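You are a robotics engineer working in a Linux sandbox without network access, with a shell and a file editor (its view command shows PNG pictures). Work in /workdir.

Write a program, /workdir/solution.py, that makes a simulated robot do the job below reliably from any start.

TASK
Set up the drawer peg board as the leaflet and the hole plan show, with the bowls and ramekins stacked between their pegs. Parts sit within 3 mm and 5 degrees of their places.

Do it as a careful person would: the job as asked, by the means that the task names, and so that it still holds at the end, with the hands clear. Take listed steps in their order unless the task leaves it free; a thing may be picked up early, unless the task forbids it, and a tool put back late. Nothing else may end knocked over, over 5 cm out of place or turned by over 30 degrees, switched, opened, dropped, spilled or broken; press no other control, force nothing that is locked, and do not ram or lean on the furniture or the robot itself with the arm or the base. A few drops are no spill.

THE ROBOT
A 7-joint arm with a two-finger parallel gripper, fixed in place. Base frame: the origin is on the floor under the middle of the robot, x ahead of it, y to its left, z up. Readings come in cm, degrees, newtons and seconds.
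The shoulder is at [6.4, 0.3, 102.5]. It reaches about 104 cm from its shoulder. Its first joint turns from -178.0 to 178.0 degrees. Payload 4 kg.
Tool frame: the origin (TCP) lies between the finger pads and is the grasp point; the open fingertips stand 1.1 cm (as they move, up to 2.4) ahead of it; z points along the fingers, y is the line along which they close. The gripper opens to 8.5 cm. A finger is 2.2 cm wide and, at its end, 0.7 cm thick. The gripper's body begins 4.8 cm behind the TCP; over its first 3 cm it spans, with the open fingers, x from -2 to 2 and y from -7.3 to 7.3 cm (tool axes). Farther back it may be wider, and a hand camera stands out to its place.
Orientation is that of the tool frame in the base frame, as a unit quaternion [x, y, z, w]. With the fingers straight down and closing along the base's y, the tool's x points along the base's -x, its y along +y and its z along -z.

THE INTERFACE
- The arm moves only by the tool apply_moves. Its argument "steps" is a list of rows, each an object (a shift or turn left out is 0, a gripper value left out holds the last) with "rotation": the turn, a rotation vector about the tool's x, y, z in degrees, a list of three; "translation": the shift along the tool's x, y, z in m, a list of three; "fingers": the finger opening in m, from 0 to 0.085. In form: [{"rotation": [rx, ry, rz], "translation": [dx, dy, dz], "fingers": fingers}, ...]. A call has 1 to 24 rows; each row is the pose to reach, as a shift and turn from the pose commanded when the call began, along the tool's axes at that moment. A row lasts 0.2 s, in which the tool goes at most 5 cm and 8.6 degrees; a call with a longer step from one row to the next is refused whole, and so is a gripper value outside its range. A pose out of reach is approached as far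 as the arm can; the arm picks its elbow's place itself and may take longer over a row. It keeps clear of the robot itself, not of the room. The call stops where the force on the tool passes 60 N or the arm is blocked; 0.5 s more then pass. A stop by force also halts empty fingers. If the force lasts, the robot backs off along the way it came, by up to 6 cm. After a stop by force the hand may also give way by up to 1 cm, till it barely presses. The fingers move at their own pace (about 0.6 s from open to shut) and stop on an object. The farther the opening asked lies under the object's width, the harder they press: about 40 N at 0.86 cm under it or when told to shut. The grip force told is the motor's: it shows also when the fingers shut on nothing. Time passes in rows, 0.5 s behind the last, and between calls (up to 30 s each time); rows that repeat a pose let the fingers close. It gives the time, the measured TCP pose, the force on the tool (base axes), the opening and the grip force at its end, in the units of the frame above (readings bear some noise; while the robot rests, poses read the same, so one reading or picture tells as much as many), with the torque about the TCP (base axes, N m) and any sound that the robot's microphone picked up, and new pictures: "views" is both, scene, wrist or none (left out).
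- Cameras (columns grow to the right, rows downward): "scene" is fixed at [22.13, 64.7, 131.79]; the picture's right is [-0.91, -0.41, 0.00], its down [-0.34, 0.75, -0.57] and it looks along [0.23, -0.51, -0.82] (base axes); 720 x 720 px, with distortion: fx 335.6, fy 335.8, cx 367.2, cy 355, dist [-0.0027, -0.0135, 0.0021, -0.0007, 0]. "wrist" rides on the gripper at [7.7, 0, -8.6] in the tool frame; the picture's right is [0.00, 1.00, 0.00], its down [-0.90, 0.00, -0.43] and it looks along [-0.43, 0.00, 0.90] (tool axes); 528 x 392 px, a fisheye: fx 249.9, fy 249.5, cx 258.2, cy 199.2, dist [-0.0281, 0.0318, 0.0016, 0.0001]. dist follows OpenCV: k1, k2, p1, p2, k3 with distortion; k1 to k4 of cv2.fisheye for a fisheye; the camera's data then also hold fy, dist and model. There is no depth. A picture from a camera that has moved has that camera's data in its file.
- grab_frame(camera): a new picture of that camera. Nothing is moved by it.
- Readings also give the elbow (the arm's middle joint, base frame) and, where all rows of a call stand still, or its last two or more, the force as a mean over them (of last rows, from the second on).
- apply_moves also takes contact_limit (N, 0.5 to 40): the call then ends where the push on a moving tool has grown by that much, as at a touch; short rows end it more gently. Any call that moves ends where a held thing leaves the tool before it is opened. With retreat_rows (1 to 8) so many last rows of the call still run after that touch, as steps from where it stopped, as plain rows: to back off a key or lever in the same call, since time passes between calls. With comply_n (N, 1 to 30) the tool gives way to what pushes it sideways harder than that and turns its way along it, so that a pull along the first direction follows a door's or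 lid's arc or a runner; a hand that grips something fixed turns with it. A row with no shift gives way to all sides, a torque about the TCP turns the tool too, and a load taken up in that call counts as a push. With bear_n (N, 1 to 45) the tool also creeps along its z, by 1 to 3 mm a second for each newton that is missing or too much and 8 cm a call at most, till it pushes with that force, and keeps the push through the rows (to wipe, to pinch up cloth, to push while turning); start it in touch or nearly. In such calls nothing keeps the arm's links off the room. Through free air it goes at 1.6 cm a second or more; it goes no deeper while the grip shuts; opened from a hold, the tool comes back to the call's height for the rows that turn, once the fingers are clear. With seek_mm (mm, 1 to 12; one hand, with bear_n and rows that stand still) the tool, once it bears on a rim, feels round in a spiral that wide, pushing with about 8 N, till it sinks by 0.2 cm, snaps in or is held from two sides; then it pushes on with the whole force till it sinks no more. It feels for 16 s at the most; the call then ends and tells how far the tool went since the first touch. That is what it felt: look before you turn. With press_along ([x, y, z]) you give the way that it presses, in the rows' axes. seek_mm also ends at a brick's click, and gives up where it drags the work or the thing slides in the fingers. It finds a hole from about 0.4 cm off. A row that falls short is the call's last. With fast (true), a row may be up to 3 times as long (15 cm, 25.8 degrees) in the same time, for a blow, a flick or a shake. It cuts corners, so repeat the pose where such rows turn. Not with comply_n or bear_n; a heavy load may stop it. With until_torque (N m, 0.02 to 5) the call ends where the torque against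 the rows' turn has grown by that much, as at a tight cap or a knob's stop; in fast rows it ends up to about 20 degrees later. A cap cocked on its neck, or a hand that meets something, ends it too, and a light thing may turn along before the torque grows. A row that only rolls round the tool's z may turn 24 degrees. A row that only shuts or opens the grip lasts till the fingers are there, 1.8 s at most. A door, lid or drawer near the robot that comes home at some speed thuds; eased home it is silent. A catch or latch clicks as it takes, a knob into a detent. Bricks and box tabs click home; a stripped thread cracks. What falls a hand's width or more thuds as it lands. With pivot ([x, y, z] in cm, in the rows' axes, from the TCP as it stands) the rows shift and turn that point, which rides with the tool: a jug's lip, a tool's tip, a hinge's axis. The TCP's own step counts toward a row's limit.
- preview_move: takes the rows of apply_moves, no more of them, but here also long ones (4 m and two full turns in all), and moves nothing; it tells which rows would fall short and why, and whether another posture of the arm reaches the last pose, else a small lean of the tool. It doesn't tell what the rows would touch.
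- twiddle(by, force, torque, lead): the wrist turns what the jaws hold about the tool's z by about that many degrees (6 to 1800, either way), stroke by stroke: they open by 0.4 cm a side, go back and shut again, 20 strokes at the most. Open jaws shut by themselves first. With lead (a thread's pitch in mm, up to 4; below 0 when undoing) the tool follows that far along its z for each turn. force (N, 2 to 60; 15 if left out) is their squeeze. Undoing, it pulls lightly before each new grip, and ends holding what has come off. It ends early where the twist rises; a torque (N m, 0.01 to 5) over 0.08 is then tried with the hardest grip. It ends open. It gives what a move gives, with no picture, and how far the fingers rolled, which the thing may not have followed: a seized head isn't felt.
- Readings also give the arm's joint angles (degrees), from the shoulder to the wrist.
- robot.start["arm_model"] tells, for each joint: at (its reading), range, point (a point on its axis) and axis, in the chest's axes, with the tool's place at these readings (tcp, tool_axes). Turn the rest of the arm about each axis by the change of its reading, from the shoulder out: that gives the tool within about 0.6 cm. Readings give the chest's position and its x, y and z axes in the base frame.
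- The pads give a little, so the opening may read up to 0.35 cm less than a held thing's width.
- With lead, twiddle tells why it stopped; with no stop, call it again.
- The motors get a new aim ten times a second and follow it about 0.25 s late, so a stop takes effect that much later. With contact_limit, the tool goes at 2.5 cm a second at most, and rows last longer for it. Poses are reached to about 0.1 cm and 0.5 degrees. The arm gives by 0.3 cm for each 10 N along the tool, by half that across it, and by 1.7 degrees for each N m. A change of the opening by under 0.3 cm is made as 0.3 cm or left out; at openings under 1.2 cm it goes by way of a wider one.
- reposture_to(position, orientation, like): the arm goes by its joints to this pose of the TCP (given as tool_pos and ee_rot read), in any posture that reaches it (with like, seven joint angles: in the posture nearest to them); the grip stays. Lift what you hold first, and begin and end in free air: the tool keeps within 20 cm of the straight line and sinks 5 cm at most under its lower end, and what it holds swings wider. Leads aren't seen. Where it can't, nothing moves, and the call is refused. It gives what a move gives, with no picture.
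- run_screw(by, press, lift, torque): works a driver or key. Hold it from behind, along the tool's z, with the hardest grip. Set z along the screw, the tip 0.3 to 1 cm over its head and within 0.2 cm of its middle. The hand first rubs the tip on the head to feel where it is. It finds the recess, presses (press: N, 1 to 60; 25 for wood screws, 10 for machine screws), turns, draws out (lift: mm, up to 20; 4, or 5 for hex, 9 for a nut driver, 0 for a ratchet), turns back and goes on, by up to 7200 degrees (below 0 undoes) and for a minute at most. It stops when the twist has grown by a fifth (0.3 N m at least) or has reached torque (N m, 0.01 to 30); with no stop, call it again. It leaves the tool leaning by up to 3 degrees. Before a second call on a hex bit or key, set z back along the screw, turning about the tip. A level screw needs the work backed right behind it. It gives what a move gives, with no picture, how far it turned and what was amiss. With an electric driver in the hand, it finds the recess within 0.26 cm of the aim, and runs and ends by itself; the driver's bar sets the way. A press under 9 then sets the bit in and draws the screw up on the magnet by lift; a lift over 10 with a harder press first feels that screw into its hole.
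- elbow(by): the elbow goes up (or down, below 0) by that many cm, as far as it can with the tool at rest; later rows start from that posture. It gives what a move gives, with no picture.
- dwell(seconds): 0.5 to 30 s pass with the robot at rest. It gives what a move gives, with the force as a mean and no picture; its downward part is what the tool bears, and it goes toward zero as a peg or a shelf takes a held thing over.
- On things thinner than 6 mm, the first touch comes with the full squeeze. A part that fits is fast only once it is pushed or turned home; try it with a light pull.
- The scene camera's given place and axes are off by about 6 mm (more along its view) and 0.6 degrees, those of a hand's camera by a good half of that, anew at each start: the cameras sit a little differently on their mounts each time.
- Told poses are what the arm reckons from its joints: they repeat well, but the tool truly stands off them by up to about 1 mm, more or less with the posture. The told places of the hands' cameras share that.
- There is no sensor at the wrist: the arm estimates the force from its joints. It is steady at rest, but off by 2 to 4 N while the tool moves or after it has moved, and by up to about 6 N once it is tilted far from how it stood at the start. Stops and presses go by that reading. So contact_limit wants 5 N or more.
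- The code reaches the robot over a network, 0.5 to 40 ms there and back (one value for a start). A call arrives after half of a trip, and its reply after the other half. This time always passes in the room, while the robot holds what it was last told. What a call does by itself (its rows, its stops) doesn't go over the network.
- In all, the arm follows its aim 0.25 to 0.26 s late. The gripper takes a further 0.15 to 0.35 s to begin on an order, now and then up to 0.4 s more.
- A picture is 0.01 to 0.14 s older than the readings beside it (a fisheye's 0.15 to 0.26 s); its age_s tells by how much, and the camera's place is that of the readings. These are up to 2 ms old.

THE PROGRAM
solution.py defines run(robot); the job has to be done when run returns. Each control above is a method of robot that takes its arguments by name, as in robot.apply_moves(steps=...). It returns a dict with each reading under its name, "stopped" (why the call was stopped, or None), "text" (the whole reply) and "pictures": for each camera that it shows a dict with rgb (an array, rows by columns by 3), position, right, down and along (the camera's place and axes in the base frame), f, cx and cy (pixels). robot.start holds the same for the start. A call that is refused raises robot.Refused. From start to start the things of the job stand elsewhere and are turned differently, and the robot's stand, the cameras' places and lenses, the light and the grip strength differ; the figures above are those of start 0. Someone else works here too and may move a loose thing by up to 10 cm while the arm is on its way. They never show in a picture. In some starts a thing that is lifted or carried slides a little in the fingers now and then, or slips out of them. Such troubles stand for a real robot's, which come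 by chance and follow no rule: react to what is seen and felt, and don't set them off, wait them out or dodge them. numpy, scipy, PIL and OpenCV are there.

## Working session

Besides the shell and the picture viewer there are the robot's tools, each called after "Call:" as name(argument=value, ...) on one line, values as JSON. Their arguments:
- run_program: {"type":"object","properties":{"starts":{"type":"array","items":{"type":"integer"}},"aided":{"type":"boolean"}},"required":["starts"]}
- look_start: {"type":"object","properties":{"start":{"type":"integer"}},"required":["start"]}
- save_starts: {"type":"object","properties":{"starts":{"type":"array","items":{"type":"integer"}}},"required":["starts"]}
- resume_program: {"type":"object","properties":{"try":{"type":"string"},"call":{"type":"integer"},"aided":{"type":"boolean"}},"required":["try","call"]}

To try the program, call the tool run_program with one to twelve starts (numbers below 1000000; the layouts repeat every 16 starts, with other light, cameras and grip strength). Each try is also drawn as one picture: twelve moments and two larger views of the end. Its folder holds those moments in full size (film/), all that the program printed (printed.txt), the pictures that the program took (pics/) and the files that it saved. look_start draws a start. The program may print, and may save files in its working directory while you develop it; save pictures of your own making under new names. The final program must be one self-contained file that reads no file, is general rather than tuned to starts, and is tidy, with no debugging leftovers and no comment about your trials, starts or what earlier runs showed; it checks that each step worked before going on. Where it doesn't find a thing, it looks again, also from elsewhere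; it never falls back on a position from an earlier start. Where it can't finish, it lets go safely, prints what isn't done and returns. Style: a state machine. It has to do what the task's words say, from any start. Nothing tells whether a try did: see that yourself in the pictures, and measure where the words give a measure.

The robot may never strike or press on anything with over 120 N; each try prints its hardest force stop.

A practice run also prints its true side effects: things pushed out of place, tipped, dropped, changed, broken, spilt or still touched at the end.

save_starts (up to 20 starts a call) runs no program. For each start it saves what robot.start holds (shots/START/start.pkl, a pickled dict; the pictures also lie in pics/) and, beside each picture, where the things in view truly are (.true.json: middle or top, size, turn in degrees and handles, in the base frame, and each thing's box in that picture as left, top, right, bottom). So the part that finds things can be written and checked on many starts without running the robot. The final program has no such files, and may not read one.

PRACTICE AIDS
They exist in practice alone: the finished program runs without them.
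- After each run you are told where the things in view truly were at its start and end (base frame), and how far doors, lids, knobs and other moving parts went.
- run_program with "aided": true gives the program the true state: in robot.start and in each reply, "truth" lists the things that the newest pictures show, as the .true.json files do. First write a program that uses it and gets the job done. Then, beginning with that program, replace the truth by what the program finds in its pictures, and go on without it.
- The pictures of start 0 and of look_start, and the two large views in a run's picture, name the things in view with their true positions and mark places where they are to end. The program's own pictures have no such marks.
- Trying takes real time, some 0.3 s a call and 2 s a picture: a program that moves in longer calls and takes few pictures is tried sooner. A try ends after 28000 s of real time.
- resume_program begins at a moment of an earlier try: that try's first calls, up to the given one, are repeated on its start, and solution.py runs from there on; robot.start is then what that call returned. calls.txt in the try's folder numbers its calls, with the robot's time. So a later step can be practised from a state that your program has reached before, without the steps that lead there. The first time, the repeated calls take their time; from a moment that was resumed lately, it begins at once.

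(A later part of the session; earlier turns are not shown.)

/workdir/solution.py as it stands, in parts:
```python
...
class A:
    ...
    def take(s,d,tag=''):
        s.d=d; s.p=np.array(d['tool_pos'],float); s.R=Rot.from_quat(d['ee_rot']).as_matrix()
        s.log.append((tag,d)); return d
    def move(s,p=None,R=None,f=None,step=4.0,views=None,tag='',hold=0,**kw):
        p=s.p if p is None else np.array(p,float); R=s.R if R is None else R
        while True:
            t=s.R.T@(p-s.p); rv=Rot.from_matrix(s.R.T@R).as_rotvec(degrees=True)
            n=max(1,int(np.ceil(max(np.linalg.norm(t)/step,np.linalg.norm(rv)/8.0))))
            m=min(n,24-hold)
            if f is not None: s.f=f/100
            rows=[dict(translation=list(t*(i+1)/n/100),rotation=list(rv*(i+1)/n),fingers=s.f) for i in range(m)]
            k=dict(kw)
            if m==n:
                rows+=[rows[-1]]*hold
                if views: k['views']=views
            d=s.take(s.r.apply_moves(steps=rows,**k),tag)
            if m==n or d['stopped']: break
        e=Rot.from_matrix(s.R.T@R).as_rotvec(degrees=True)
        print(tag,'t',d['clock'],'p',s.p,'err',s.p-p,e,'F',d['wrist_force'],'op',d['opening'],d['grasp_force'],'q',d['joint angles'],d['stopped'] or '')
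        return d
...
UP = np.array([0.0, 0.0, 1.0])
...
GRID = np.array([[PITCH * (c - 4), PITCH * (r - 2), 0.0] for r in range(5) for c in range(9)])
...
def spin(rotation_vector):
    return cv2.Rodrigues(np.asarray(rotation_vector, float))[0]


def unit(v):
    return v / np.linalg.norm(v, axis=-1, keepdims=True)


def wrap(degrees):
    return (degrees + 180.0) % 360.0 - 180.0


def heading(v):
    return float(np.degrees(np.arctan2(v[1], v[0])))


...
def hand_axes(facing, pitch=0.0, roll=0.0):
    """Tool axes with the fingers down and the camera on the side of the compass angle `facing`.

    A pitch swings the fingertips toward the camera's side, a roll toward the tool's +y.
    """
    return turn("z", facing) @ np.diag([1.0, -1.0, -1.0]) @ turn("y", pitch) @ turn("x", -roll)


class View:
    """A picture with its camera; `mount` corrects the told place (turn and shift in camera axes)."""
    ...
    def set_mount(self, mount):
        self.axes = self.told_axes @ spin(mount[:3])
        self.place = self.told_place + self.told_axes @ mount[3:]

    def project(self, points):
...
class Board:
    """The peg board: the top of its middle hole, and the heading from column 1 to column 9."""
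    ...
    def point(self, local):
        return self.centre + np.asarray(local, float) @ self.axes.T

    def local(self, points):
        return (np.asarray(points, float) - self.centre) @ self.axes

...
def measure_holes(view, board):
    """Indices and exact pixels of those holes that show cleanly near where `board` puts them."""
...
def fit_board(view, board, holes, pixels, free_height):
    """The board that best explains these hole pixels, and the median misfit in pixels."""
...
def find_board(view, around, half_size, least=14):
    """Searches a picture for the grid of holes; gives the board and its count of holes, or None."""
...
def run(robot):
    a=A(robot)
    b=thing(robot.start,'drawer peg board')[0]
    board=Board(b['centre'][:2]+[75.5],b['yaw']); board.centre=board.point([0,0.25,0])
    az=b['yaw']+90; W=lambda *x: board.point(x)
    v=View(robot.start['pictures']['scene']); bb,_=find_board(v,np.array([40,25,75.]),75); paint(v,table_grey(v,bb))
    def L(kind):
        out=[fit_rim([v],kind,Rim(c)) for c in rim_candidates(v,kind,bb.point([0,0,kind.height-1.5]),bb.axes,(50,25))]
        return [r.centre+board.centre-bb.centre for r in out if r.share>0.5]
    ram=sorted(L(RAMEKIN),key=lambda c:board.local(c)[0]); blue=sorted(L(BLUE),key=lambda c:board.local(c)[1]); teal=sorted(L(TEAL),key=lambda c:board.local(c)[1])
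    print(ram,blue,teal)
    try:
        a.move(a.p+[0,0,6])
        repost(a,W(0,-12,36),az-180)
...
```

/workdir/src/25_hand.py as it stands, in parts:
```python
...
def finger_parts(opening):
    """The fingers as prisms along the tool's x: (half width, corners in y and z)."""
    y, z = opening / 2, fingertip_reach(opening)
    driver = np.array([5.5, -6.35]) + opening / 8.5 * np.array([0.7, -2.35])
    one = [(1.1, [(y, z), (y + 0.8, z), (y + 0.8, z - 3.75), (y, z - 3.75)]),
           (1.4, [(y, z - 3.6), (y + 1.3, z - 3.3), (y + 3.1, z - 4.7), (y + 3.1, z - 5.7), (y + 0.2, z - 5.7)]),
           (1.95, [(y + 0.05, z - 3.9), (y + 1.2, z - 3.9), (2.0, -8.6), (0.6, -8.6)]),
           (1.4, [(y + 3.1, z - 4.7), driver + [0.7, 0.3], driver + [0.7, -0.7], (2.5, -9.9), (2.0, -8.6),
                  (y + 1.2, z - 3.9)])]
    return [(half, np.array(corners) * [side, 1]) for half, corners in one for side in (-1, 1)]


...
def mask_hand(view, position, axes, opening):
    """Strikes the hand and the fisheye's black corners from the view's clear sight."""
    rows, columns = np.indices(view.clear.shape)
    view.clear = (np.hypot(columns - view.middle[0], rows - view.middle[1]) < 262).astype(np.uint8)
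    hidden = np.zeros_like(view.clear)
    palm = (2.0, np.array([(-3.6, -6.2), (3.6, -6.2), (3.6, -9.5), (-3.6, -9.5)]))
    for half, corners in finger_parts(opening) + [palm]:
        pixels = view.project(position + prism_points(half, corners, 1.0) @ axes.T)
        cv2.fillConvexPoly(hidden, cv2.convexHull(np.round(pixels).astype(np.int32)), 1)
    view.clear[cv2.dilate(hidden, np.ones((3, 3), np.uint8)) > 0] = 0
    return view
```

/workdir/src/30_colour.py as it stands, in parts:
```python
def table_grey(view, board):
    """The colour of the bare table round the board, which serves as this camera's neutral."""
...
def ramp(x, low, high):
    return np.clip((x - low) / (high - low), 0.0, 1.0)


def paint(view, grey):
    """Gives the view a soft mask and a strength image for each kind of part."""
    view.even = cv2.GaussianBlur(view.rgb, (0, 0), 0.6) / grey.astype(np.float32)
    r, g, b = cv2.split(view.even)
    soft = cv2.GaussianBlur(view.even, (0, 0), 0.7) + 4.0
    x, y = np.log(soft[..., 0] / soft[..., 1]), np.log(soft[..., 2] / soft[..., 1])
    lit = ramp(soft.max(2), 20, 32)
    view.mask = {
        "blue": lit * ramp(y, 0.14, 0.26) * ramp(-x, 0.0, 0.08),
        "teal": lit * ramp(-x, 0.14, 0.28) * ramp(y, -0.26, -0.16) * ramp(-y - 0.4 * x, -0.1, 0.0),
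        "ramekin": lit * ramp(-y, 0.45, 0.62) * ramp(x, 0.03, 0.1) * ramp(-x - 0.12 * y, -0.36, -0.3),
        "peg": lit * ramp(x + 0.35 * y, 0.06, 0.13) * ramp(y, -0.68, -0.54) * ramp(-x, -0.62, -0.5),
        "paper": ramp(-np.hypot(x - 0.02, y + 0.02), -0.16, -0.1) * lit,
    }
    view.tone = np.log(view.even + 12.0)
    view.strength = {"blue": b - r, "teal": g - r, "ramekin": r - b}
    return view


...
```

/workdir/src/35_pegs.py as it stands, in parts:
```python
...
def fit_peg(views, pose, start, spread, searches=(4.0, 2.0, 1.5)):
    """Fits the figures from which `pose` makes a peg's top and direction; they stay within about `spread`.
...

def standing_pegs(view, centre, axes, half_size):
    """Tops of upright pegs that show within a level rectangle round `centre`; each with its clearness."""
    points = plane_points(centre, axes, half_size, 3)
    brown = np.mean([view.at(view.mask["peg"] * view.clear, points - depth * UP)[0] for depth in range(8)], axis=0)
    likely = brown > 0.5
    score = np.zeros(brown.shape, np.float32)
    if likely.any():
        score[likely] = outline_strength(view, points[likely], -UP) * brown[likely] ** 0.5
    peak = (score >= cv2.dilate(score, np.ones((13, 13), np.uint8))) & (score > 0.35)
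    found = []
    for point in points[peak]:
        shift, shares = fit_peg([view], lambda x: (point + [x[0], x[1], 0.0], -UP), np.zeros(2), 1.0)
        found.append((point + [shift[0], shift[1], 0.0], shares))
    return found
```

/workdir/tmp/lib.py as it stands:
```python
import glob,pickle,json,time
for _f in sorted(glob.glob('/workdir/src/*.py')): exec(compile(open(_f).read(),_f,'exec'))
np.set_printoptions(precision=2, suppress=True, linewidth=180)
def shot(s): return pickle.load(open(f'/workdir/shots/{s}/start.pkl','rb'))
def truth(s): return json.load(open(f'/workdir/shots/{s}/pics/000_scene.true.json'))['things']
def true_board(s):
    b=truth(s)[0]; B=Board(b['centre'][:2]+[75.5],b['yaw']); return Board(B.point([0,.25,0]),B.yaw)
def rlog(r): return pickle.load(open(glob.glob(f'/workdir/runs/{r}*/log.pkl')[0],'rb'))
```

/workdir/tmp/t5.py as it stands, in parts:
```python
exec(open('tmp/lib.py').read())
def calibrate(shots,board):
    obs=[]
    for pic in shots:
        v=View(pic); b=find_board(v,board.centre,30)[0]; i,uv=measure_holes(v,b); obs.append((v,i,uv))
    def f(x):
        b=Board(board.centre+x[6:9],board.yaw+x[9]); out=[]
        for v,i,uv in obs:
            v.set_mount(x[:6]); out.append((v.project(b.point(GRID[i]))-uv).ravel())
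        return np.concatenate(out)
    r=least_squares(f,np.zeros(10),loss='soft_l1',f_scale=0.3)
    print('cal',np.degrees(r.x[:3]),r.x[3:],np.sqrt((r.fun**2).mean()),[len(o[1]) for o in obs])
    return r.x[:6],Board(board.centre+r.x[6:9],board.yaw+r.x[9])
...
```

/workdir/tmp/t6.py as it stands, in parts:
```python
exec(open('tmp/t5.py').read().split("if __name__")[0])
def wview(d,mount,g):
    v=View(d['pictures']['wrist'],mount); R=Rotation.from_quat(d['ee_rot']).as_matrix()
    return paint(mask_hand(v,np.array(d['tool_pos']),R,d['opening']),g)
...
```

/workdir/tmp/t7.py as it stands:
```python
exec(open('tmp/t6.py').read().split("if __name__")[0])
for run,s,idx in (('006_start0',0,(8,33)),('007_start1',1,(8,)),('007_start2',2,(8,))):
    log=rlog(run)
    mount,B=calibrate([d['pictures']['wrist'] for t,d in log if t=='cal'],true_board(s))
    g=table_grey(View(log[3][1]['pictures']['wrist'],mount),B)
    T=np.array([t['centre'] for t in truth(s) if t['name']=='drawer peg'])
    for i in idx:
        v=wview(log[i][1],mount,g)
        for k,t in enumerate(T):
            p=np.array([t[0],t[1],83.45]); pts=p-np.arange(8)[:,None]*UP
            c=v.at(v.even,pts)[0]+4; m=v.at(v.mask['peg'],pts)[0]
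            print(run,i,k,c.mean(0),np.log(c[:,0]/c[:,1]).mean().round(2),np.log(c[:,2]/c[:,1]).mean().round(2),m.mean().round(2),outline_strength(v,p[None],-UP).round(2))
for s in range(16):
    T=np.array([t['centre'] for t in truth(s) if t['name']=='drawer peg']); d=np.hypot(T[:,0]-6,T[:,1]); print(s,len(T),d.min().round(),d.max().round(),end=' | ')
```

```bash
cd /workdir && python3 - <<'EOF'
t5=open('tmp/t5.py').read(); t6=open('tmp/t6.py').read()
add=t5[t5.index('def calibrate'):t5.index('if __name__')].replace('def calibrate','def calib')+t6[t6.index('def wview'):t6.rindex('if __name__')]
open('tmp/lib.py','a').write(add)
s=open('tmp/t7.py').read().split('\n',1)[1].replace('calibrate','calib')
open('tmp/t7.py','w').write("exec(open('tmp/lib.py').read())\n"+s)
EOF
python3 tmp/t7.py
```

```text
cal [-0.42  0.17 -0.17] [-0.05 -0.11  0.13 -0.04 -0.    0.08 -0.02] 0.10441753008649708 [43, 33, 42, 33]
006_start0 8 0 [51.49 41.17 35.16] 0.23 -0.16 1.0 [0.83]
006_start0 8 1 [46.   36.12 30.97] 0.25 -0.17 1.0 [0.79]
006_start0 8 2 [48.15 36.93 30.75] 0.28 -0.22 0.87 [0.97]
006_start0 8 3 [45.92 35.15 29.33] 0.28 -0.22 0.69 [0.93]
006_start0 8 4 [41.21 31.42 25.32] 0.27 -0.24 0.86 [0.82]
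006_start0 8 5 [49.52 37.03 29.42] 0.29 -0.25 0.99 [0.74]
006_start0 8 6 [56.59 41.1  30.61] 0.32 -0.31 1.0 [0.77]
006_start0 8 7 [55.94 40.5  29.69] 0.33 -0.35 1.0 [0.37]
006_start0 8 8 [67.22 49.8  39.09] 0.3 -0.27 1.0 [0.38]
006_start0 8 9 [69.2  51.84 41.02] 0.28 -0.25 1.0 [0.42]
006_start0 8 10 [62.55 46.86 36.6 ] 0.28 -0.26 1.0 [0.]
006_start0 8 11 [56.81 42.68 32.88] 0.28 -0.27 1.0 [0.]
006_start0 33 0 [141.69 143.88 158.18] -0.01 0.08 0.0 [0.08]
006_start0 33 1 [44.23 34.46 29.09] 0.28 -0.23 0.93 [0.95]
006_start0 33 2 [39.48 29.74 24.18] 0.32 -0.27 0.81 [0.93]
006_start0 33 3 [31.92 23.88 19.77] 0.31 -0.23 0.4 [0.99]
006_start0 33 4 [27.87 20.68 16.45] 0.31 -0.25 0.29 [0.94]
006_start0 33 5 [33.97 24.37 18.49] 0.34 -0.29 0.58 [0.92]
006_start0 33 6 [36.81 26.33 19.01] 0.34 -0.34 0.62 [0.87]
006_start0 33 7 [34.72 25.15 17.8 ] 0.33 -0.39 0.61 [0.76]
006_start0 33 8 [42.16 32.98 26.83] 0.25 -0.22 0.98 [0.35]
006_start0 33 9 [35.68 26.   19.06] 0.32 -0.34 0.97 [0.57]
006_start0 33 10 [34.25 24.9  17.79] 0.32 -0.36 0.95 [0.33]
006_start0 33 11 [34.48 25.06 17.97] 0.33 -0.36 0.95 [0.]
cal [0.04 0.07 0.  ] [-0.   -0.24 -0.97  0.01 -0.02  0.09 -0.24] 0.09461140100067823 [43, 34, 43, 34, 45]
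007_start1 8 0 [39.8  30.57 25.11] 0.32 -0.33 0.46 [0.99]
007_start1 8 1 [46.09 36.61 31.69] 0.27 -0.21 0.54 [0.97]
007_start1 8 2 [52.08 42.19 37.75] 0.25 -0.18 0.77 [0.98]
007_start1 8 3 [59.9  49.87 45.39] 0.2 -0.15 0.91 [0.97]
007_start1 8 4 [54.57 44.79 38.85] 0.2 -0.19 0.85 [0.98]
007_start1 8 5 [54.47 43.71 37.51] 0.23 -0.2 0.93 [0.99]
007_start1 8 6 [48.77 37.23 30.57] 0.28 -0.24 0.84 [0.98]
007_start1 8 7 [37.51 28.35 23.36] 0.29 -0.21 0.63 [0.94]
007_start1 8 8 [29.33 21.96 17.37] 0.31 -0.25 0.41 [0.96]
007_start1 8 9 [30.04 22.23 16.96] 0.33 -0.35 0.43 [0.92]
007_start1 8 10 [32.92 24.8  19.18] 0.3 -0.33 0.36 [0.88]
007_start1 8 11 [36.82 27.76 21.  ] 0.3 -0.35 0.65 [0.85]
cal [ 0.02  0.01 -0.04] [-0.14  0.41 -0.11 -0.01 -0.01  0.06  0.18] 0.12625198846990998 [41, 33, 42, 33, 43]
007_start2 8 0 [41.14 31.41 25.01] 0.28 -0.28 0.72 [0.86]
007_start2 8 1 [39.91 30.63 25.  ] 0.29 -0.3 0.44 [0.92]
007_start2 8 2 [42.39 32.89 27.83] 0.3 -0.25 0.57 [0.94]
007_start2 8 3 [47.46 38.6  33.44] 0.23 -0.22 0.59 [0.97]
007_start2 8 4 [54.32 45.8  41.56] 0.2 -0.15 0.73 [0.96]
007_start2 8 5 [70.95 59.52 53.25] 0.2 -0.16 0.92 [0.99]
007_start2 8 6 [83.3  66.89 56.84] 0.24 -0.2 1.0 [0.98]
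007_start2 8 7 [73.88 58.19 48.59] 0.24 -0.21 0.99 [0.94]
007_start2 8 8 [49.51 38.43 32.16] 0.26 -0.2 1.0 [0.96]
007_start2 8 9 [36.47 28.24 23.01] 0.27 -0.25 0.73 [0.89]
007_start2 8 10 [34.12 25.92 20.46] 0.29 -0.26 0.54 [0.96]
007_start2 8 11 [36.35 26.76 20.9 ] 0.33 -0.3 0.5 [0.97]
0 12 37.0 44.0 | 1 12 35.0 43.0 | 2 12 33.0 43.0 | 3 12 37.0 51.0 | 4 12 39.0 50.0 | 5 12 35.0 47.0 | 6 12 30.0 41.0 | 7 12 44.0 58.0 | 8 12 37.0 45.0 | 9 12 44.0 55.0 | 10 12 31.0 45.0 | 11 12 48.0 60.0 | 12 12 27.0 41.0 | 13 12 34.0 46.0 | 14 12 38.0 46.0 | 15 12 45.0 51.0 | 
```

```bash
cd /workdir && python3 - <<'EOF'
p='src/30_colour.py'; s=open(p).read()
s=s.replace('''"peg": lit * ramp(x + 0.35 * y, 0.06, 0.13)''','''"peg": ramp(soft.max(2), 11, 17) * ramp(x + 0.35 * y, 0.05, 0.11)''')
open(p,'w').write(s)
p='src/35_pegs.py'; s=open(p).read()
s=s.replace('likely = brown > 0.5','likely = brown > 0.45').replace('(score > 0.35)','(score > 0.45)')
open(p,'w').write(s)
p='src/25_hand.py'; s=open(p).read()
s=s.replace('''driver + [0.7, 0.3], driver + [0.7, -0.7], (2.5, -9.9)''','''driver + [1.0, 0.6], driver + [1.0, -0.7], (2.5, -9.9)''').replace('(-3.6, -6.2), (3.6, -6.2)','(-3.6, -5.9), (3.6, -5.9)')
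open(p,'w').write(s)
EOF
cat > src/50_arm.py <<'EOF'


class Halted(Exception):
    """A move ended before its goal."""


def angle_between(a, b):
    return float(np.degrees(Rotation.from_matrix(a.T @ b).magnitude()))


def righting(direction, wanted):
    """The smallest turn that brings one direction onto another."""
    axis = np.cross(direction, wanted)
    size = np.linalg.norm(axis)
    return spin(axis / max(size, 1e-9) * np.arctan2(size, direction @ wanted))


class Arm:
    """Moves the arm by poses in the base frame, and keeps its commanded and its measured pose."""

    def __init__(self, robot):
        self.robot = robot
        model = robot.start["arm_model"]
        joints = np.array(model["point"], float)
        self.shoulder = joints[1] + robot.start["chest position"]
        self.hand_length = np.linalg.norm(joints[5] - model["tcp"])
        self.stretch = np.linalg.norm(joints[3] - joints[1]) + np.linalg.norm(joints[5] - joints[3])
        self.note(robot.start)
        self.aim, self.aim_axes = self.position, self.axes
        self.fingers = min(self.opening, 8.5)

    def note(self, reply):
        self.reply = reply
        self.position = np.array(reply["tool_pos"], float)
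        self.axes = Rotation.from_quat(reply["ee_rot"]).as_matrix()
        self.opening = float(reply["opening"])
        self.joints = np.array(reply["joint angles"], float)

    def azimuth(self, point):
        return heading(point - self.shoulder)

    def slack(self, position, axes):
        """How far the arm is from being stretched straight in this pose."""
        return self.stretch - np.linalg.norm(position - self.hand_length * axes[:, 2] - self.shoulder)

    def send(self, poses, **options):
        rows = [{"translation": ((position - self.aim) @ self.aim_axes / 100).tolist(),
                 "rotation": Rotation.from_matrix(self.aim_axes.T @ axes).as_rotvec(degrees=True).tolist(),
                 "fingers": self.fingers / 100} for position, axes in poses]
        self.note(self.robot.apply_moves(steps=rows, **options))
        self.aim, self.aim_axes = poses[-1]
        return self.reply["stopped"]

    def go(self, *path, step=4.0, settle=1, views=None):
        """Moves through poses (position, axes), easing in and out of each."""
        poses, (position, axes) = [], (self.aim, self.aim_axes)
        for goal, goal_axes in path:
            swing = Rotation.from_matrix(axes.T @ goal_axes).as_rotvec()
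            count = int(max(np.linalg.norm(goal - position) / step, np.degrees(np.linalg.norm(swing)) / 7.5) + 0.999)
            pace = np.array([0.5, *np.ones(count - 1), 0.5] if count > 1 else [1.0])
            for part in np.cumsum(pace) / pace.sum():
                poses.append((position + part * (goal - position), axes @ spin(part * swing)))
            poses.append(poses[-1])
            position, axes = poses[-1]
        poses += [(position, axes)] * (settle - 1)
        for first in range(0, len(poses), 22):
            options = {"views": views} if views and first + 22 >= len(poses) else {}
            stopped = self.send(poses[first:first + 22], **options)
            if stopped or np.linalg.norm(self.position - self.aim) > 1.0 or angle_between(self.axes, self.aim_axes) > 4:
                self.aim, self.aim_axes = self.position, self.axes
                raise Halted(stopped or "the arm fell short")

    def shift(self, by, **options):
        self.go((self.aim + by, self.aim_axes), **options)

    def trim(self, point, target, tolerance):
        """Corrects the aim until a point that rides with the tool stands at the target."""
        for _ in range(4):
            error = target - self.position - self.axes @ point
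            print("      trim", error, angle_between(self.axes, self.aim_axes))  # dbg
            if np.hypot(*error[:2]) < tolerance:
                return
            self.shift(error * [1, 1, 0], settle=2)

    def feel(self, by, limit, step=0.5):
        """Moves slowly in a straight line, up to a touch; tells whether there was one."""
        start, way = self.aim, unit(by)
        lag = self.position - self.aim
        count = min(23, int(np.linalg.norm(by) / step) + 1)
        poses = [(start + by * (k + 1) / count, self.aim_axes) for k in range(count)]
        stopped = self.send(poses + poses[-1:], contact_limit=limit)
        if stopped:
            self.aim = start + way * ((self.position - lag - start) @ way)
        return bool(stopped)

    def grip(self, opening, views=None):
        self.fingers = opening
        self.send([(self.aim, self.aim_axes)] * 2, **({"views": views} if views else {}))

    def repose(self, position, axes):
        """Goes to a pose by the joints, into a posture with the elbow up."""
        azimuth = self.azimuth(position)
        like = [azimuth, 25.0, 0.0, 85.0, 0.0, 70.0, wrap(heading(axes[:, 0]) - azimuth)]
        self.note(self.robot.reposture_to(position=position.tolist(), like=like,
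                                          orientation=Rotation.from_matrix(axes).as_quat().tolist()))
        self.aim, self.aim_axes = position, axes
EOF
cat > dev/wrap.py <<'EOF'


import pickle, time, traceback
np.set_printoptions(precision=2, suppress=True, linewidth=200)
class Logged:
    def __init__(s, robot):
        s.robot = robot; s.start = robot.start; s.Refused = robot.Refused; s.log = [('start', robot.start)]; s.tag = ''
    def __getattr__(s, name):
        f = getattr(s.robot, name)
        def call(**kw):
            d = f(**kw)
            s.log.append((s.tag, d))
            if 'tool_pos' in d:
                print(f"  [{len(s.log)-1}] {name[:6]} n={len(kw.get('steps', []))} t={d['clock']} p={d['tool_pos']} F={d['wrist_force']} op={d['opening']} g={d['grasp_force']} q={[round(q) for q in d['joint angles']]}",
                      'PIC' if d.get('pictures') else '', d['stopped'] or '',
                      [l for l in d['text'].split('\n') if l.split(':')[0] not in KNOWN] or '')
            return d
        return call
KNOWN = {'clock','tool_pos','ee_rot','wrist_force','mean force','ft_torque','opening','grasp_force','joint angles','elbow',"joints allow a turn about the tool's z of",'chest position','chest axes',''}
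_run = run
def run(robot):
    r = Logged(robot)
    try:
        _run(r)
    except Exception:
        traceback.print_exc(); print(traceback.format_exc())
    finally:
        pickle.dump(r.log, open('log.pkl', 'wb'))
EOF
cat > dev/e4.py <<'EOF'


def calibrate(views, board):
    sights = []
    for view in views:
        found = find_board(view, board.centre, 30)
        if found:
            sights.append((view, *measure_holes(view, found[0])))
    def misfit(x):
        moved = Board(board.centre + x[6:9], board.yaw + x[9])
        for view, _, _ in sights:
            view.set_mount(x[:6])
        return np.concatenate([(view.project(moved.point(GRID[holes])) - pixels).ravel() for view, holes, pixels in sights])
    fit = least_squares(misfit, np.zeros(10), loss="soft_l1", f_scale=0.3)
    print('cal', np.degrees(fit.x[:3]), fit.x[3:], np.sqrt((fit.fun**2).mean()), [len(s[1]) for s in sights])
    return fit.x[:6], Board(board.centre + fit.x[6:9], board.yaw + fit.x[9])

def run(robot):
    arm = Arm(robot)
    scene = View(robot.start['pictures']['scene'])
    board, _ = find_board(scene, np.array([40, 25, 75.]), 75)
    W = lambda *x: board.point(x)
    az = board.yaw + 90
    arm.shift(6 * UP)
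    arm.repose(W(0, -12, 34), hand_axes(az))
    views = []
    robot.tag = 'cal'
    for p, R in ((W(0,-3,22),hand_axes(az,20)),(W(4,-3,12),hand_axes(az+90)),(W(0,-3,12),hand_axes(az,0,25)),(W(-4,-3,12),hand_axes(az-90)),(W(0,-3,14),hand_axes(az,0,-25))):
        arm.go((p, R), settle=4, views='wrist'); views.append(View(arm.reply['pictures']['wrist']))
    mount, board = calibrate(views, board)
    grey = table_grey(views[0], board)
    def look(tag, *path):
        robot.tag = tag
        arm.go(*path, settle=4, views='wrist'); robot.tag = ''
        return paint(mask_hand(View(arm.reply['pictures']['wrist'], mount), arm.position, arm.axes, arm.opening), grey)
    def track(view):
        h, px = measure_holes(view, board)
        b, mis = fit_board(view, board, h, px, True)
        print('   board', len(h), b.centre - board.centre, round(b.yaw - board.yaw, 2), round(mis, 2)); return b
    def true_pegs():
        return [t for t in arm.reply.get('truth', []) if t['name'] == 'drawer peg']
    def tell(p):
        T = true_pegs()
        if T: print('   truth', min(T, key=lambda t: np.linalg.norm(np.array(t['centre']) + [0, 0, 4.5] - p)))
    look('left', (W(-32, -10, 22), hand_axes(arm.azimuth(W(-32, -10, 0)), 20)))
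    look('right', (W(30, -10, 22), hand_axes(arm.azimuth(W(30, -10, 0)), 20)))
    v = look('rack', (W(0, -17, 28), hand_axes(az, 10)))
    pegs = sorted([p for p, sh in standing_pegs(v, W(0, -10, 7.85), board.axes, (45, 25)) if sh.mean() > 0.6], key=lambda p: board.local(p)[0])
    print(len(pegs), 'pegs')
    arm.fingers = 3.4
    for name, peg in zip("A1 C1 A4 C4 C5 C7 E5 E7 A8 B7 B9 C8".split(), pegs):
        hole = board.hole(name)
        pitch = next(p for p in range(0, 40, 2) if arm.slack(hole + 17.5 * UP, hand_axes(arm.azimuth(hole), p)) > 3)
        print('===', name, 'pitch', pitch)
        axes = hand_axes(arm.azimuth(peg), pitch)
        v = look('over', (peg + 4.5 * UP, axes))
        x, sh = fit_peg([v], lambda x: (peg + x, -UP), np.zeros(3), np.array([1, 1, 0.3]))
        print('   standing', x, sh, peg + x); tell(peg)
        x, sh = fit_peg([v], lambda x: (peg + [x[0], x[1], 0], -UP), np.zeros(2), 1.0)
        top = peg + [x[0], x[1], 0]
        arm.go((top + 2.9 * UP, axes))
        arm.trim(np.zeros(3), top + 2.9 * UP, 0.04)
        print('   touch', arm.feel(-3.7 * UP, 8))
        arm.trim(np.zeros(3), top - 0.8 * UP, 0.04)
        held_top, held_down = (top - arm.position) @ arm.axes, -UP @ arm.axes
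        arm.grip(0.0)
        print('   in hand', held_top, held_down)
        v = look('lifted', (arm.aim + 10.3 * UP, axes))
        axes = hand_axes(arm.azimuth(hole), pitch)
        def inhand(v):
            def pose(x):
                down = spin([x[3], x[4], 0]) @ held_down
                return arm.position + arm.axes @ (held_top + x[:3]), arm.axes @ down
            for spread in ((0.03, 0.05, 0.03, 0.01, 0.01), (1, 1, 1, 0.3, 0.3)):
                x, sh = fit_peg([v], pose, np.zeros(5), np.array(spread))
                t, d = pose(x); tip = (t + 9 * d - arm.position) @ arm.axes
                print('   held', x[:3], np.degrees(x[3:]), sh, 'tip', tip, 'prior', held_top + 9 * held_down)
                if spread[0] < 1: keep = tip
            return keep
        inhand(v)
        v = look('carry', (hole + 17.5 * UP, axes)); inhand(v); track(v)
        v = look('near', (hole + 11.5 * UP, axes)); tip = inhand(v); b = track(v)
        hole = b.hole(name)
        arm.shift(hole + 0.3 * UP - arm.position - arm.axes @ tip, settle=2)
        arm.trim(tip, hole + 0.3 * UP, 0.025)
        touched = arm.feel(-1.7 * UP, 6, 0.2)
        depth = hole - arm.position - arm.axes @ tip
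        print('   insert', touched, depth)
        arm.grip(3.0)
        v = look('left', (arm.aim + 6 * UP, axes))
        x, sh = fit_peg([v], lambda x: (hole + 8 * UP + x, -UP), np.zeros(3), 1.0)
        print('   placed', x, sh); tell(hole + 8 * UP)
        arm.fingers = 3.4
EOF
cat > build.sh <<'EOF'
#!/bin/bash
# usage: build.sh [dev files...]
cd /workdir; cat src/*.py "$@" dev/wrap.py > solution.py; python3 -c "import ast;ast.parse(open('solution.py').read())"
EOF
chmod +x build.sh; ./build.sh dev/e4.py
```

```text
(no output)
```

Call:
run_program(starts=[0,4,7,12], aided=true)

```text
start 0: the program ran to its end; ended at 366 s after 211 calls; force stops 0; side effects: none; picture: runs/008_start0/film.png
truly, at the start (base frame, cm): drawer peg board middle [51.8, 38.1, 74.7], turned -58.0 degrees; drawer peg middle [17.5, 41.8, 78.9], turned -46.0 degrees; drawer peg middle [20.4, 38.8, 78.9], turned -46.0 degrees; drawer peg middle [23.3, 35.8, 78.9], turned -46.0 degrees; drawer peg middle [26.2, 32.8, 78.9], turned -46.0 degrees; drawer peg middle [29.1, 29.8, 78.9], turned -46.0 degrees; drawer peg middle [32.1, 26.7, 78.9], turned -46.0 degrees; drawer peg middle [35.0, 23.7, 78.9], turned -46.0 degrees; drawer peg middle [37.9, 20.7, 78.9], turned -46.0 degrees; drawer peg middle [40.8, 17.7, 78.9], turned -46.0 degrees; drawer peg middle [43.7, 14.7, 78.9], turned -46.0 degrees; drawer peg middle [46.7, 11.6, 78.9], turned -46.0 degrees; drawer peg middle [49.6, 8.6, 78.9], turned -46.0 degrees; blue dessert bowl middle [25.5, 51.4, 76.6], turned -45.0 degrees; blue dessert bowl middle [35.2, 61.2, 76.6], turned -46.0 degrees; teal dip bowl middle [64.0, 12.4, 76.0], turned -45.0 degrees
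truly, at the end (base frame, cm): drawer peg board middle [51.8, 38.1, 74.7], turned -58.0 degrees; drawer peg middle [36.8, 47.6, 79.0], turned -69.0 degrees; drawer peg middle [43.6, 51.8, 79.0], turned -63.0 degrees; drawer peg middle [23.3, 35.8, 78.9], turned -46.0 degrees; drawer peg middle [43.2, 37.4, 79.0], turned -57.0 degrees; drawer peg middle [49.9, 41.6, 79.0], turned -60.0 degrees; drawer peg middle [52.1, 38.2, 79.0], turned -53.0 degrees; drawer peg middle [52.9, 27.0, 76.5], turned 121.0 degrees; drawer peg middle [58.9, 42.4, 79.0], turned -40.0 degrees; drawer peg middle [63.1, 35.7, 79.0], turned -41.0 degrees; drawer peg middle [51.6, 23.8, 79.0], turned -42.0 degrees; drawer peg middle [52.8, 29.3, 79.0], turned -30.0 degrees; drawer peg middle [57.1, 22.5, 79.0], turned -28.0 degrees; blue dessert bowl middle [25.5, 51.4, 76.6], turned -45.0 degrees; blue dessert bowl middle [35.2, 61.2, 76.6], turned -46.0 degrees; teal dip bowl middle [64.0, 12.4, 76.0], turned -45.0 degrees
-0.1] op=3.44 g=0.0 q=[9, 34, -2, 105, 2, 41, -2]   
      trim [ 0.05 -0.04  0.  ] 0.23068655664070173
  [203] apply_ n=3 t=351.3 p=[49.56, 8.67, 82.6] F=[0.3, -0.2, -0.2] op=3.44 g=0.0 q=[9, 34, -2, 105, 2, 41, -2]   
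  [204] apply_ n=2 t=352.6 p=[49.56, 8.68, 82.6] F=[0.2, -0.1, 0.0] op=1.96 g=39.8 q=[9, 34, -2, 105, 2, 41, -2]   
   in hand [ 0.05  0.04 -0.81] [-0. -0.  1.]
  [205] apply_ n=8 t=354.7 p=[49.55, 8.67, 92.92] F=[-0.1, 0.4, -2.7] op=1.96 g=39.6 q=[9, 25, -3, 97, 2, 58, -2] PIC  
   held [-0.01 -0.02 -0.  ] [-0.12 -0.67] [1.   0.42 0.36] tip [-0.1   0.04  8.18] prior [0.01 0.03 8.19]
   held [ 0.23 -0.01 -0.2 ] [-0.15 -1.84] [0.94 0.46 0.39] tip [-0.05  0.04  7.98] prior [0.01 0.03 8.19]
  [206] apply_ n=9 t=357.2 p=[56.97, 22.55, 93.05] F=[-0.7, 0.0, -1.5] op=1.96 g=39.6 q=[20, 39, -6, 72, 4, 69, -3] PIC  
   held [-0.    0.    0.01] [ 0.14 -0.66] [0.94 0.46 0.36] tip [-0.1   0.01  8.2 ] prior [0.01 0.03 8.19]
   held [-0.33  0.    0.28] [0.12 0.98] [0.94 0.5  0.36] tip [-0.17  0.01  8.46] prior [0.01 0.03 8.19]
   board 26 [-0.02 -0.01 -0.03] 0.02 0.09
  [207] apply_ n=7 t=359.4 p=[56.98, 22.56, 87.04] F=[-0.6, 0.3, 0.9] op=1.96 g=40.1 q=[21, 43, -6, 77, 5, 60, -4] PIC  
   held [-0.   -0.    0.01] [-0.06 -0.87] [1.   0.5  0.43] tip [-0.13  0.04  8.19] prior [0.01 0.03 8.19]
   held [-0.24 -0.01  0.2 ] [-0.13  0.28] [1.   0.5  0.43] tip [-0.18  0.04  8.38] prior [0.01 0.03 8.19]
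   board 21 [-0.01 -0.01  0.  ] -0.0 0.12
  [208] apply_ n=3 t=360.7 p=[57.08, 22.58, 84.1] F=[-1.1, 1.0, 0.0] op=1.96 g=40.1 q=[21, 45, -6, 79, 5, 56, -4]   
      trim [ 0.    0.02 -0.04] 0.240461511085071
  [209] apply_ n=10 t=362.4 p=[57.09, 22.56, 83.6] F=[-1.2, 0.8, 0.0] op=1.96 g=40.0 q=[21, 45, -6, 79, 5, 56, -4]  stopped in row 6: the force on the tool changed by as much as was asked; the commanded pose now lies on the row's line, as far along as the tool got ["stopped in row 6: the force on the tool changed by as much as was asked; the commanded pose now lies on the row's line, as far along as the tool got"]
   insert True [-0.01  0.04  0.16]
  [210] apply_ n=2 t=363.8 p=[57.09, 22.56, 83.6] F=[-1.1, 0.9, 0.1] op=3.04 g=0.1 q=[21, 45, -6, 79, 5, 56, -4]   
  [211] apply_ n=7 t=365.7 p=[57.08, 22.53, 89.61] F=[-0.2, -0.3, -1.7] op=3.04 g=0.1 q=[20, 41, -6, 75, 5, 64, -3] PIC  
   placed [-0.08 -0.05 -0.43] [1. 1. 1.]
   truth {'name': 'drawer peg', 'centre': [57.1, 22.5, 79.0], 'size': [2.0, 2.0, 9.0], 'yaw': -28.0, 'tilt': 0, 'foot_top_z': [74.5, 83.5]}

start 4: the program ran to its end; ended at 404 s after 238 calls; force stops 0; side effects: none; picture: runs/008_start4/film.png
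truly, at the start (base frame, cm): drawer peg board middle [41.5, 49.5, 74.7], turned -45.0 degrees; drawer peg middle [9.1, 49.7, 78.9], turned -43.0 degrees; drawer peg middle [12.2, 46.9, 78.9], turned -43.0 degrees; drawer peg middle [15.3, 44.0, 78.9], turned -43.0 degrees; drawer peg middle [18.4, 41.2, 78.9], turned -43.0 degrees; drawer peg middle [21.5, 38.3, 78.9], turned -43.0 degrees; drawer peg middle [24.6, 35.5, 78.9], turned -43.0 degrees; drawer peg middle [27.6, 32.6, 78.9], turned -43.0 degrees; drawer peg middle [30.7, 29.8, 78.9], turned -43.0 degrees; drawer peg middle [33.8, 27.0, 78.9], turned -43.0 degrees; drawer peg middle [36.9, 24.1, 78.9], turned -43.0 degrees; drawer peg middle [40.0, 21.3, 78.9], turned -43.0 degrees; drawer peg middle [43.1, 18.4, 78.9], turned -43.0 degrees; blue dessert bowl middle [15.9, 61.6, 76.6], turned -44.0 degrees; blue dessert bowl middle [29.3, 75.1, 76.6], turned -44.0 degrees; teal dip bowl middle [52.1, 22.6, 76.0], turned -57.0 degrees
truly, at the end (base frame, cm): drawer peg board middle [41.5, 49.5, 74.7], turned -45.0 degrees; drawer peg middle [24.7, 55.4, 79.0], turned -58.0 degrees; drawer peg middle [30.4, 61.1, 79.0], turned -57.0 degrees; drawer peg middle [33.2, 46.9, 79.0], turned -65.0 degrees; drawer peg middle [38.9, 52.5, 79.0], turned -58.0 degrees; drawer peg middle [41.7, 49.7, 79.0], turned -57.0 degrees; drawer peg middle [47.4, 44.0, 79.0], turned -58.0 degrees; drawer peg middle [47.4, 55.3, 79.0], turned -51.0 degrees; drawer peg middle [53.0, 49.6, 79.0], turned -58.0 degrees; drawer peg middle [44.5, 35.5, 79.0], turned -42.0 degrees; drawer peg middle [44.5, 41.2, 79.0], turned -34.0 degrees; drawer peg middle [50.2, 35.5, 79.0], turned -36.0 degrees; drawer peg middle [50.1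, 41.2, 79.0], turned -31.0 degrees; blue dessert bowl middle [15.9, 61.6, 76.6], turned -44.0 degrees; blue dessert bowl middle [29.3, 75.1, 76.6], turned -44.0 degrees; teal dip bowl middle [52.1, 22.6, 76.0], turned -57.0 degrees
.02  0.09] [ 0.1 -0.5] [1.   0.42 0.36] tip [-0.08  0.05  8.24] prior [0.07 0.04 8.15]
  [229] apply_ n=11 t=390.5 p=[50.3, 41.02, 93.03] F=[-1.4, 0.3, 0.7] op=2.01 g=36.6 q=[49, 46, 14, 59, -10, 76, 7] PIC  
   held [0.   0.02 0.02] [ 0.24 -0.85] [1.   0.54 0.43] tip [-0.06  0.03  8.17] prior [0.07 0.04 8.15]
   held [-0.31  0.02  0.27] [0.28 0.69] [1.   0.54 0.43] tip [-0.13  0.02  8.42] prior [0.07 0.04 8.15]
   board 25 [-0.01 -0.02 -0.05] -0.01 0.09
  [230] apply_ n=7 t=392.6 p=[50.27, 41.01, 87.04] F=[-0.4, -1.0, -0.1] op=2.01 g=36.8 q=[49, 49, 14, 65, -12, 68, 8] PIC  
   held [-0.    0.02  0.08] [ 0.21 -0.8 ] [1.   0.54 0.43] tip [-0.05  0.03  8.23] prior [0.07 0.04 8.15]
   held [-0.16  0.02  0.21] [0.28 0.03] [1.   0.58 0.43] tip [-0.09  0.02  8.36] prior [0.07 0.04 8.15]
   board 20 [ 0.01 -0.   -0.05] -0.01 0.11
  [231] apply_ n=3 t=393.9 p=[50.3, 41.09, 83.96] F=[0.3, 0.8, 0.5] op=2.01 g=36.8 q=[49, 51, 14, 67, -12, 64, 8]   
      trim [-0.02  0.06  0.06] 0.5039308512879315
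  [232] apply_ n=3 t=395.0 p=[50.22, 41.24, 84.01] F=[0.5, 0.8, 1.0] op=2.01 g=35.9 q=[49, 51, 14, 67, -12, 64, 8]   
      trim [ 0.06 -0.09  0.01] 0.5039308512879315
  [233] apply_ n=3 t=396.2 p=[50.31, 41.11, 84.0] F=[-0.2, 0.9, 1.6] op=2.01 g=36.9 q=[49, 51, 14, 67, -12, 64, 8]   
      trim [-0.03  0.04  0.02] 0.5039308512879315
  [234] apply_ n=3 t=397.3 p=[50.31, 41.11, 83.99] F=[-0.2, 0.8, 1.6] op=2.01 g=37.1 q=[49, 51, 14, 67, -12, 64, 8]   
      trim [-0.03  0.04  0.03] 0.5039308512879315
  [235] apply_ n=3 t=398.4 p=[50.24, 41.21, 83.97] F=[-0.4, 0.8, 1.0] op=2.01 g=36.8 q=[49, 51, 14, 67, -12, 64, 8]   
  [236] apply_ n=10 t=400.2 p=[50.25, 41.2, 83.54] F=[0.3, -0.2, 0.3] op=2.01 g=36.5 q=[49, 51, 14, 67, -12, 64, 8]  stopped in row 6: the force on the tool changed by as much as was asked; the commanded pose now lies on the row's line, as far along as the tool got ["stopped in row 6: the force on the tool changed by as much as was asked; the commanded pose now lies on the row's line, as far along as the tool got"]
   insert True [ 0.03 -0.05  0.18]
  [237] apply_ n=2 t=401.9 p=[50.25, 41.2, 83.56] F=[0.1, 0.1, 0.5] op=3.04 g=0.1 q=[49, 51, 14, 67, -12, 64, 8]   
  [238] apply_ n=7 t=403.9 p=[50.33, 41.21, 89.55] F=[1.0, -0.4, -0.8] op=3.04 g=0.1 q=[49, 48, 14, 62, -11, 72, 7] PIC  
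   placed [-0.09 -0.02 -0.31] [1. 1. 1.]
   truth {'name': 'drawer peg', 'centre': [50.1, 41.2, 79.0], 'size': [2.0, 2.0, 9.0], 'yaw': -31.0, 'tilt': 0, 'foot_top_z': [74.5, 83.5]}

start 7: the program ran to its end; ended at 235 s after 130 calls; force stops 0; side effects: none; picture: runs/008_start7/film.png
truly, at the start (base frame, cm): drawer peg board middle [45.3, 52.5, 74.7], turned -46.0 degrees; drawer peg middle [8.5, 58.3, 78.9], turned -43.0 degrees; drawer peg middle [11.6, 55.4, 78.9], turned -43.0 degrees; drawer peg middle [14.7, 52.6, 78.9], turned -43.0 degrees; drawer peg middle [17.7, 49.7, 78.9], turned -43.0 degrees; drawer peg middle [20.8, 46.9, 78.9], turned -43.0 degrees; drawer peg middle [23.9, 44.0, 78.9], turned -43.0 degrees; drawer peg middle [27.0, 41.2, 78.9], turned -43.0 degrees; drawer peg middle [30.0, 38.3, 78.9], turned -43.0 degrees; drawer peg middle [33.1, 35.4, 78.9], turned -43.0 degrees; drawer peg middle [36.2, 32.6, 78.9], turned -43.0 degrees; drawer peg middle [39.3, 29.7, 78.9], turned -43.0 degrees; drawer peg middle [42.4, 26.9, 78.9], turned -43.0 degrees; blue dessert bowl middle [19.2, 66.0, 76.6], turned -47.0 degrees; blue dessert bowl middle [30.1, 76.2, 76.6], turned -51.0 degrees; teal dip bowl middle [50.3, 20.7, 76.0], turned -54.0 degrees
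truly, at the end (base frame, cm): drawer peg board middle [45.3, 52.5, 74.7], turned -46.0 degrees; drawer peg middle [26.0, 67.0, 75.0], turned -41.0 degrees; drawer peg middle [34.4, 64.3, 79.0], turned -61.0 degrees; drawer peg middle [37.0, 50.0, 79.0], turned -65.0 degrees; drawer peg middle [42.8, 55.6, 79.0], turned -63.0 degrees; drawer peg middle [45.5, 52.8, 79.0], turned -62.0 degrees; drawer peg middle [50.3, 57.4, 79.3], turned -59.0 degrees; drawer peg middle [30.0, 38.3, 78.9], turned -43.0 degrees; drawer peg middle [33.1, 35.4, 78.9], turned -43.0 degrees; drawer peg middle [36.2, 32.6, 78.9], turned -43.0 degrees; drawer peg middle [39.3, 29.7, 78.9], turned -43.0 degrees; drawer peg middle [42.4, 26.9, 78.9], turned -43.0 degrees; blue dessert bowl middle [19.2, 66.0, 76.6], turned -47.0 degrees; blue dessert bowl middle [30.1, 76.2, 76.6], turned -51.0 degrees; teal dip bowl middle [70.2, 37.2, 76.0], turned -136.0 degrees; teal dip bowl middle [68.5, 20.8, 76.0], turned -55.0 degrees
q=[64, 30, 2, 116, -3, 20, 3]   
      trim [ 0.02 -0.06 -0.04] 0.3445190527642431
  [126] apply_ n=3 t=226.8 p=[26.98, 41.27, 82.66] F=[-1.2, 1.5, -0.3] op=3.44 g=0.0 q=[64, 30, 2, 116, -3, 20, 3]   
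  [127] apply_ n=2 t=228.1 p=[26.97, 41.27, 82.66] F=[-1.3, 1.5, -0.2] op=1.96 g=29.0 q=[64, 30, 2, 116, -3, 20, 3]   
   in hand [ 0.23  0.03 -0.72] [-0.24  0.    0.97]
  [128] apply_ n=8 t=230.2 p=[27.05, 41.17, 92.93] F=[-0.4, 1.2, -0.7] op=1.96 g=28.4 q=[66, 19, 4, 108, -3, 38, 3] PIC  
   held [0.   0.02 0.08] [ 0.05 -0.81] [1.   0.33 0.39] tip [-2.06  0.05  8.07] prior [-1.94  0.04  8.02]
   held [-0.19  0.03  0.26] [ 0.16 -0.12] [1.   0.38 0.36] tip [-2.15  0.05  8.27] prior [-1.94  0.04  8.02]
  [129] apply_ n=13 t=233.5 p=[51.35, 58.21, 93.03] F=[-0.8, 0.3, 0.3] op=1.96 g=28.3 q=[54, 56, 6, 39, -6, 71, 3] PIC  
   held [ 0.   -0.07  0.03] [-0.42 -0.57] [1.   0.5  0.39] tip [-2.02  0.04  8.03] prior [-1.94  0.04  8.02]
   held [-0.29 -0.07  0.28] [-0.43  0.53] [1.   0.54 0.43] tip [-2.14  0.04  8.32] prior [-1.94  0.04  8.02]
   board 18 [0.01 0.03 0.07] 0.01 0.05
  [130] apply_ n=7 t=234.8 p=[51.36, 58.26, 87.04] F=[-1.4, 0.7, 1.0] op=0.0 g=23.4 q=[54, 58, 6, 45, -6, 63, 3] PIC stopped in row 4: the held thing left the tool; the commanded pose is now the measured one ['stopped in row 4: the held thing left the tool; the commanded pose is now the measured one']
Traceback (most recent call last):
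  File "solution.py", line 739, in run
    _run(r)
    ~~~~^^^
  File "solution.py", line 704, in run
    v = look('near', (hole + 11.5 * UP, axes)); tip = inhand(v); b = track(v)
  File "solution.py", line 656, in look
    arm.go(*path, settle=4, views='wrist'); robot.tag = ''
    ~~~~~~^^^^^^^^^^^^^^^^^^^^^^^^^^^^^^^^
  File "solution.py", line 587, in go
    raise Halted(stopped or "the arm fell short")
<run_path>.Halted: stopped in row 4: the held thing left the tool; the commanded pose is now the measured one
Traceback (most recent call last):
  File "solution.py", line 739, in run
    _run(r)
    ~~~~^^^
  File "solution.py", line 704, in run
    v = look('near', (hole + 11.5 * UP, axes)); tip = inhand(v); b = track(v)
  File "solution.py", line 656, in look
    arm.go(*path, settle=4, views='wrist'); robot.tag = ''
    ~~~~~~^^^^^^^^^^^^^^^^^^^^^^^^^^^^^^^^
  File "solution.py", line 587, in go
    raise Halted(stopped or "the arm fell short")
<run_path>.Halted: stopped in row 4: the held thing left the tool; the commanded pose is now the measured one

start 12: the program ran to its end; ended at 370 s after 215 calls; force stops 0; side effects: none; picture: runs/008_start12/film.png
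truly, at the start (base frame, cm): drawer peg board middle [51.6, 11.0, 74.7], turned -91.0 degrees; drawer peg middle [32.5, 31.7, 78.9], turned -88.0 degrees; drawer peg middle [32.6, 27.5, 78.9], turned -88.0 degrees; drawer peg middle [32.7, 23.3, 78.9], turned -88.0 degrees; drawer peg middle [32.8, 19.1, 78.9], turned -88.0 degrees; drawer peg middle [32.9, 14.9, 78.9], turned -88.0 degrees; drawer peg middle [33.0, 10.7, 78.9], turned -88.0 degrees; drawer peg middle [33.2, 6.5, 78.9], turned -88.0 degrees; drawer peg middle [33.3, 2.3, 78.9], turned -88.0 degrees; drawer peg middle [33.4, -1.9, 78.9], turned -88.0 degrees; drawer peg middle [33.5, -6.1, 78.9], turned -88.0 degrees; drawer peg middle [33.6, -10.3, 78.9], turned -88.0 degrees; drawer peg middle [33.7, -14.5, 78.9], turned -88.0 degrees; blue dessert bowl middle [44.5, 38.5, 76.6], turned -90.0 degrees; blue dessert bowl middle [57.9, 37.8, 76.6], turned -89.0 degrees; teal dip bowl middle [45.4, -15.2, 76.0], turned -11.0 degrees
truly, at the end (base frame, cm): drawer peg board middle [51.6, 11.0, 74.7], turned -91.0 degrees; drawer peg middle [39.8, 28.7, 76.1], turned -117.0 degrees; drawer peg middle [69.0, 17.0, 75.0], turned -162.0 degrees; drawer peg middle [44.0, 15.1, 79.0], turned -108.0 degrees; drawer peg middle [52.0, 15.0, 79.0], turned -111.0 degrees; drawer peg middle [51.9, 11.0, 79.0], turned -104.0 degrees; drawer peg middle [47.2, 0.9, 76.5], turned 87.0 degrees; drawer peg middle [59.9, 10.8, 79.0], turned -92.0 degrees; drawer peg middle [59.6, 2.8, 79.0], turned -94.0 degrees; drawer peg middle [43.6, -0.8, 79.0], turned -81.0 degrees; drawer peg middle [47.7, 3.1, 79.0], turned -72.0 degrees; drawer peg middle [47.5, -4.9, 79.0], turned -75.0 degrees; drawer peg middle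 [51.6, -1.0, 79.0], turned -62.0 degrees; blue dessert bowl middle [44.5, 38.5, 76.6], turned -90.0 degrees; blue dessert bowl middle [57.9, 37.8, 76.6], turned -89.0 degrees; teal dip bowl middle [45.4, -15.2, 76.0], turned -11.0 degrees
 [-0.19 -0.05  8.82] prior [-0.04 -0.03  8.62]
  [206] apply_ n=11 t=356.1 p=[51.64, -0.98, 93.33] F=[-1.4, 0.0, 0.8] op=2.0 g=34.0 q=[-11, 27, -14, 94, 8, 60, -6] PIC  
   held [-0.01  0.05  0.12] [ 0.38 -0.58] [0.67 0.58 0.43] tip [-0.14 -0.04  8.75] prior [-0.04 -0.03  8.62]
   held [-0.39  0.05  0.45] [0.32 1.24] [0.72 0.58 0.46] tip [-0.24 -0.04  9.07] prior [-0.04 -0.03  8.62]
   board 28 [-0.04 -0.01 -0.  ] -0.02 0.1
  [207] apply_ n=7 t=358.1 p=[51.64, -0.98, 87.34] F=[-1.4, -0.3, 1.1] op=2.0 g=34.2 q=[-10, 32, -13, 99, 9, 50, -8] PIC  
   held [0.   0.06 0.07] [ 0.55 -0.5 ] [0.94 0.58 0.29] tip [-0.12 -0.06  8.69] prior [-0.04 -0.03  8.62]
   held [-0.39  0.07  0.4 ] [0.62 1.39] [0.94 0.58 0.32] tip [-0.21 -0.06  9.02] prior [-0.04 -0.03  8.62]
   board 24 [-0.04 -0.02 -0.01] -0.04 0.13
  [208] apply_ n=3 t=359.3 p=[51.68, -1.11, 84.52] F=[-0.6, 0.4, 0.8] op=2.0 g=34.2 q=[-10, 34, -12, 101, 10, 46, -8]   
      trim [0.   0.05 0.02] 0.36414615103016945
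  [209] apply_ n=3 t=360.4 p=[51.69, -1.11, 84.54] F=[-0.7, 0.6, 0.9] op=2.0 g=33.4 q=[-10, 34, -12, 101, 10, 46, -8]   
      trim [-0.01  0.05  0.  ] 0.36414615103016945
  [210] apply_ n=3 t=361.6 p=[51.66, -0.95, 84.54] F=[-0.6, 0.0, 0.7] op=2.0 g=33.6 q=[-9, 34, -12, 101, 10, 46, -8]   
      trim [ 0.02 -0.11  0.  ] 0.36414615103016945
  [211] apply_ n=3 t=362.7 p=[51.67, -1.11, 84.55] F=[-0.4, 0.6, 0.0] op=2.0 g=33.8 q=[-10, 34, -12, 101, 10, 46, -8]   
      trim [ 0.01  0.05 -0.01] 0.36414615103016945
  [212] apply_ n=3 t=363.8 p=[51.67, -1.11, 84.56] F=[-0.6, 0.5, 0.0] op=2.0 g=33.5 q=[-10, 34, -12, 101, 10, 46, -8]   
  [213] apply_ n=10 t=366.3 p=[51.61, -1.03, 83.13] F=[0.0, -0.1, 2.0] op=2.0 g=33.6 q=[-9, 36, -12, 102, 10, 44, -8]  stopped in row 10: the force on the tool changed by as much as was asked; the commanded pose now lies on the row's line, as far along as the tool got ["stopped in row 10: the force on the tool changed by as much as was asked; the commanded pose now lies on the row's line, as far along as the tool got"]
   insert True [ 0.07 -0.03  1.11]
  [214] apply_ n=2 t=367.6 p=[51.61, -1.03, 83.13] F=[0.0, -0.1, 1.8] op=3.04 g=0.1 q=[-9, 36, -12, 102, 10, 44, -8]   
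  [215] apply_ n=7 t=369.6 p=[51.62, -1.04, 89.15] F=[-0.4, -0.6, 0.0] op=3.04 g=0.1 q=[-10, 30, -13, 98, 8, 53, -7] PIC  
   placed [-0.07  0.01 -0.27] [0.89 0.58 0.86]
   truth {'name': 'drawer peg', 'centre': [51.6, -1.0, 79.0], 'size': [2.0, 2.0, 9.0], 'yaw': -62.0, 'tilt': 0, 'foot_top_z': [74.5, 83.5]}
```

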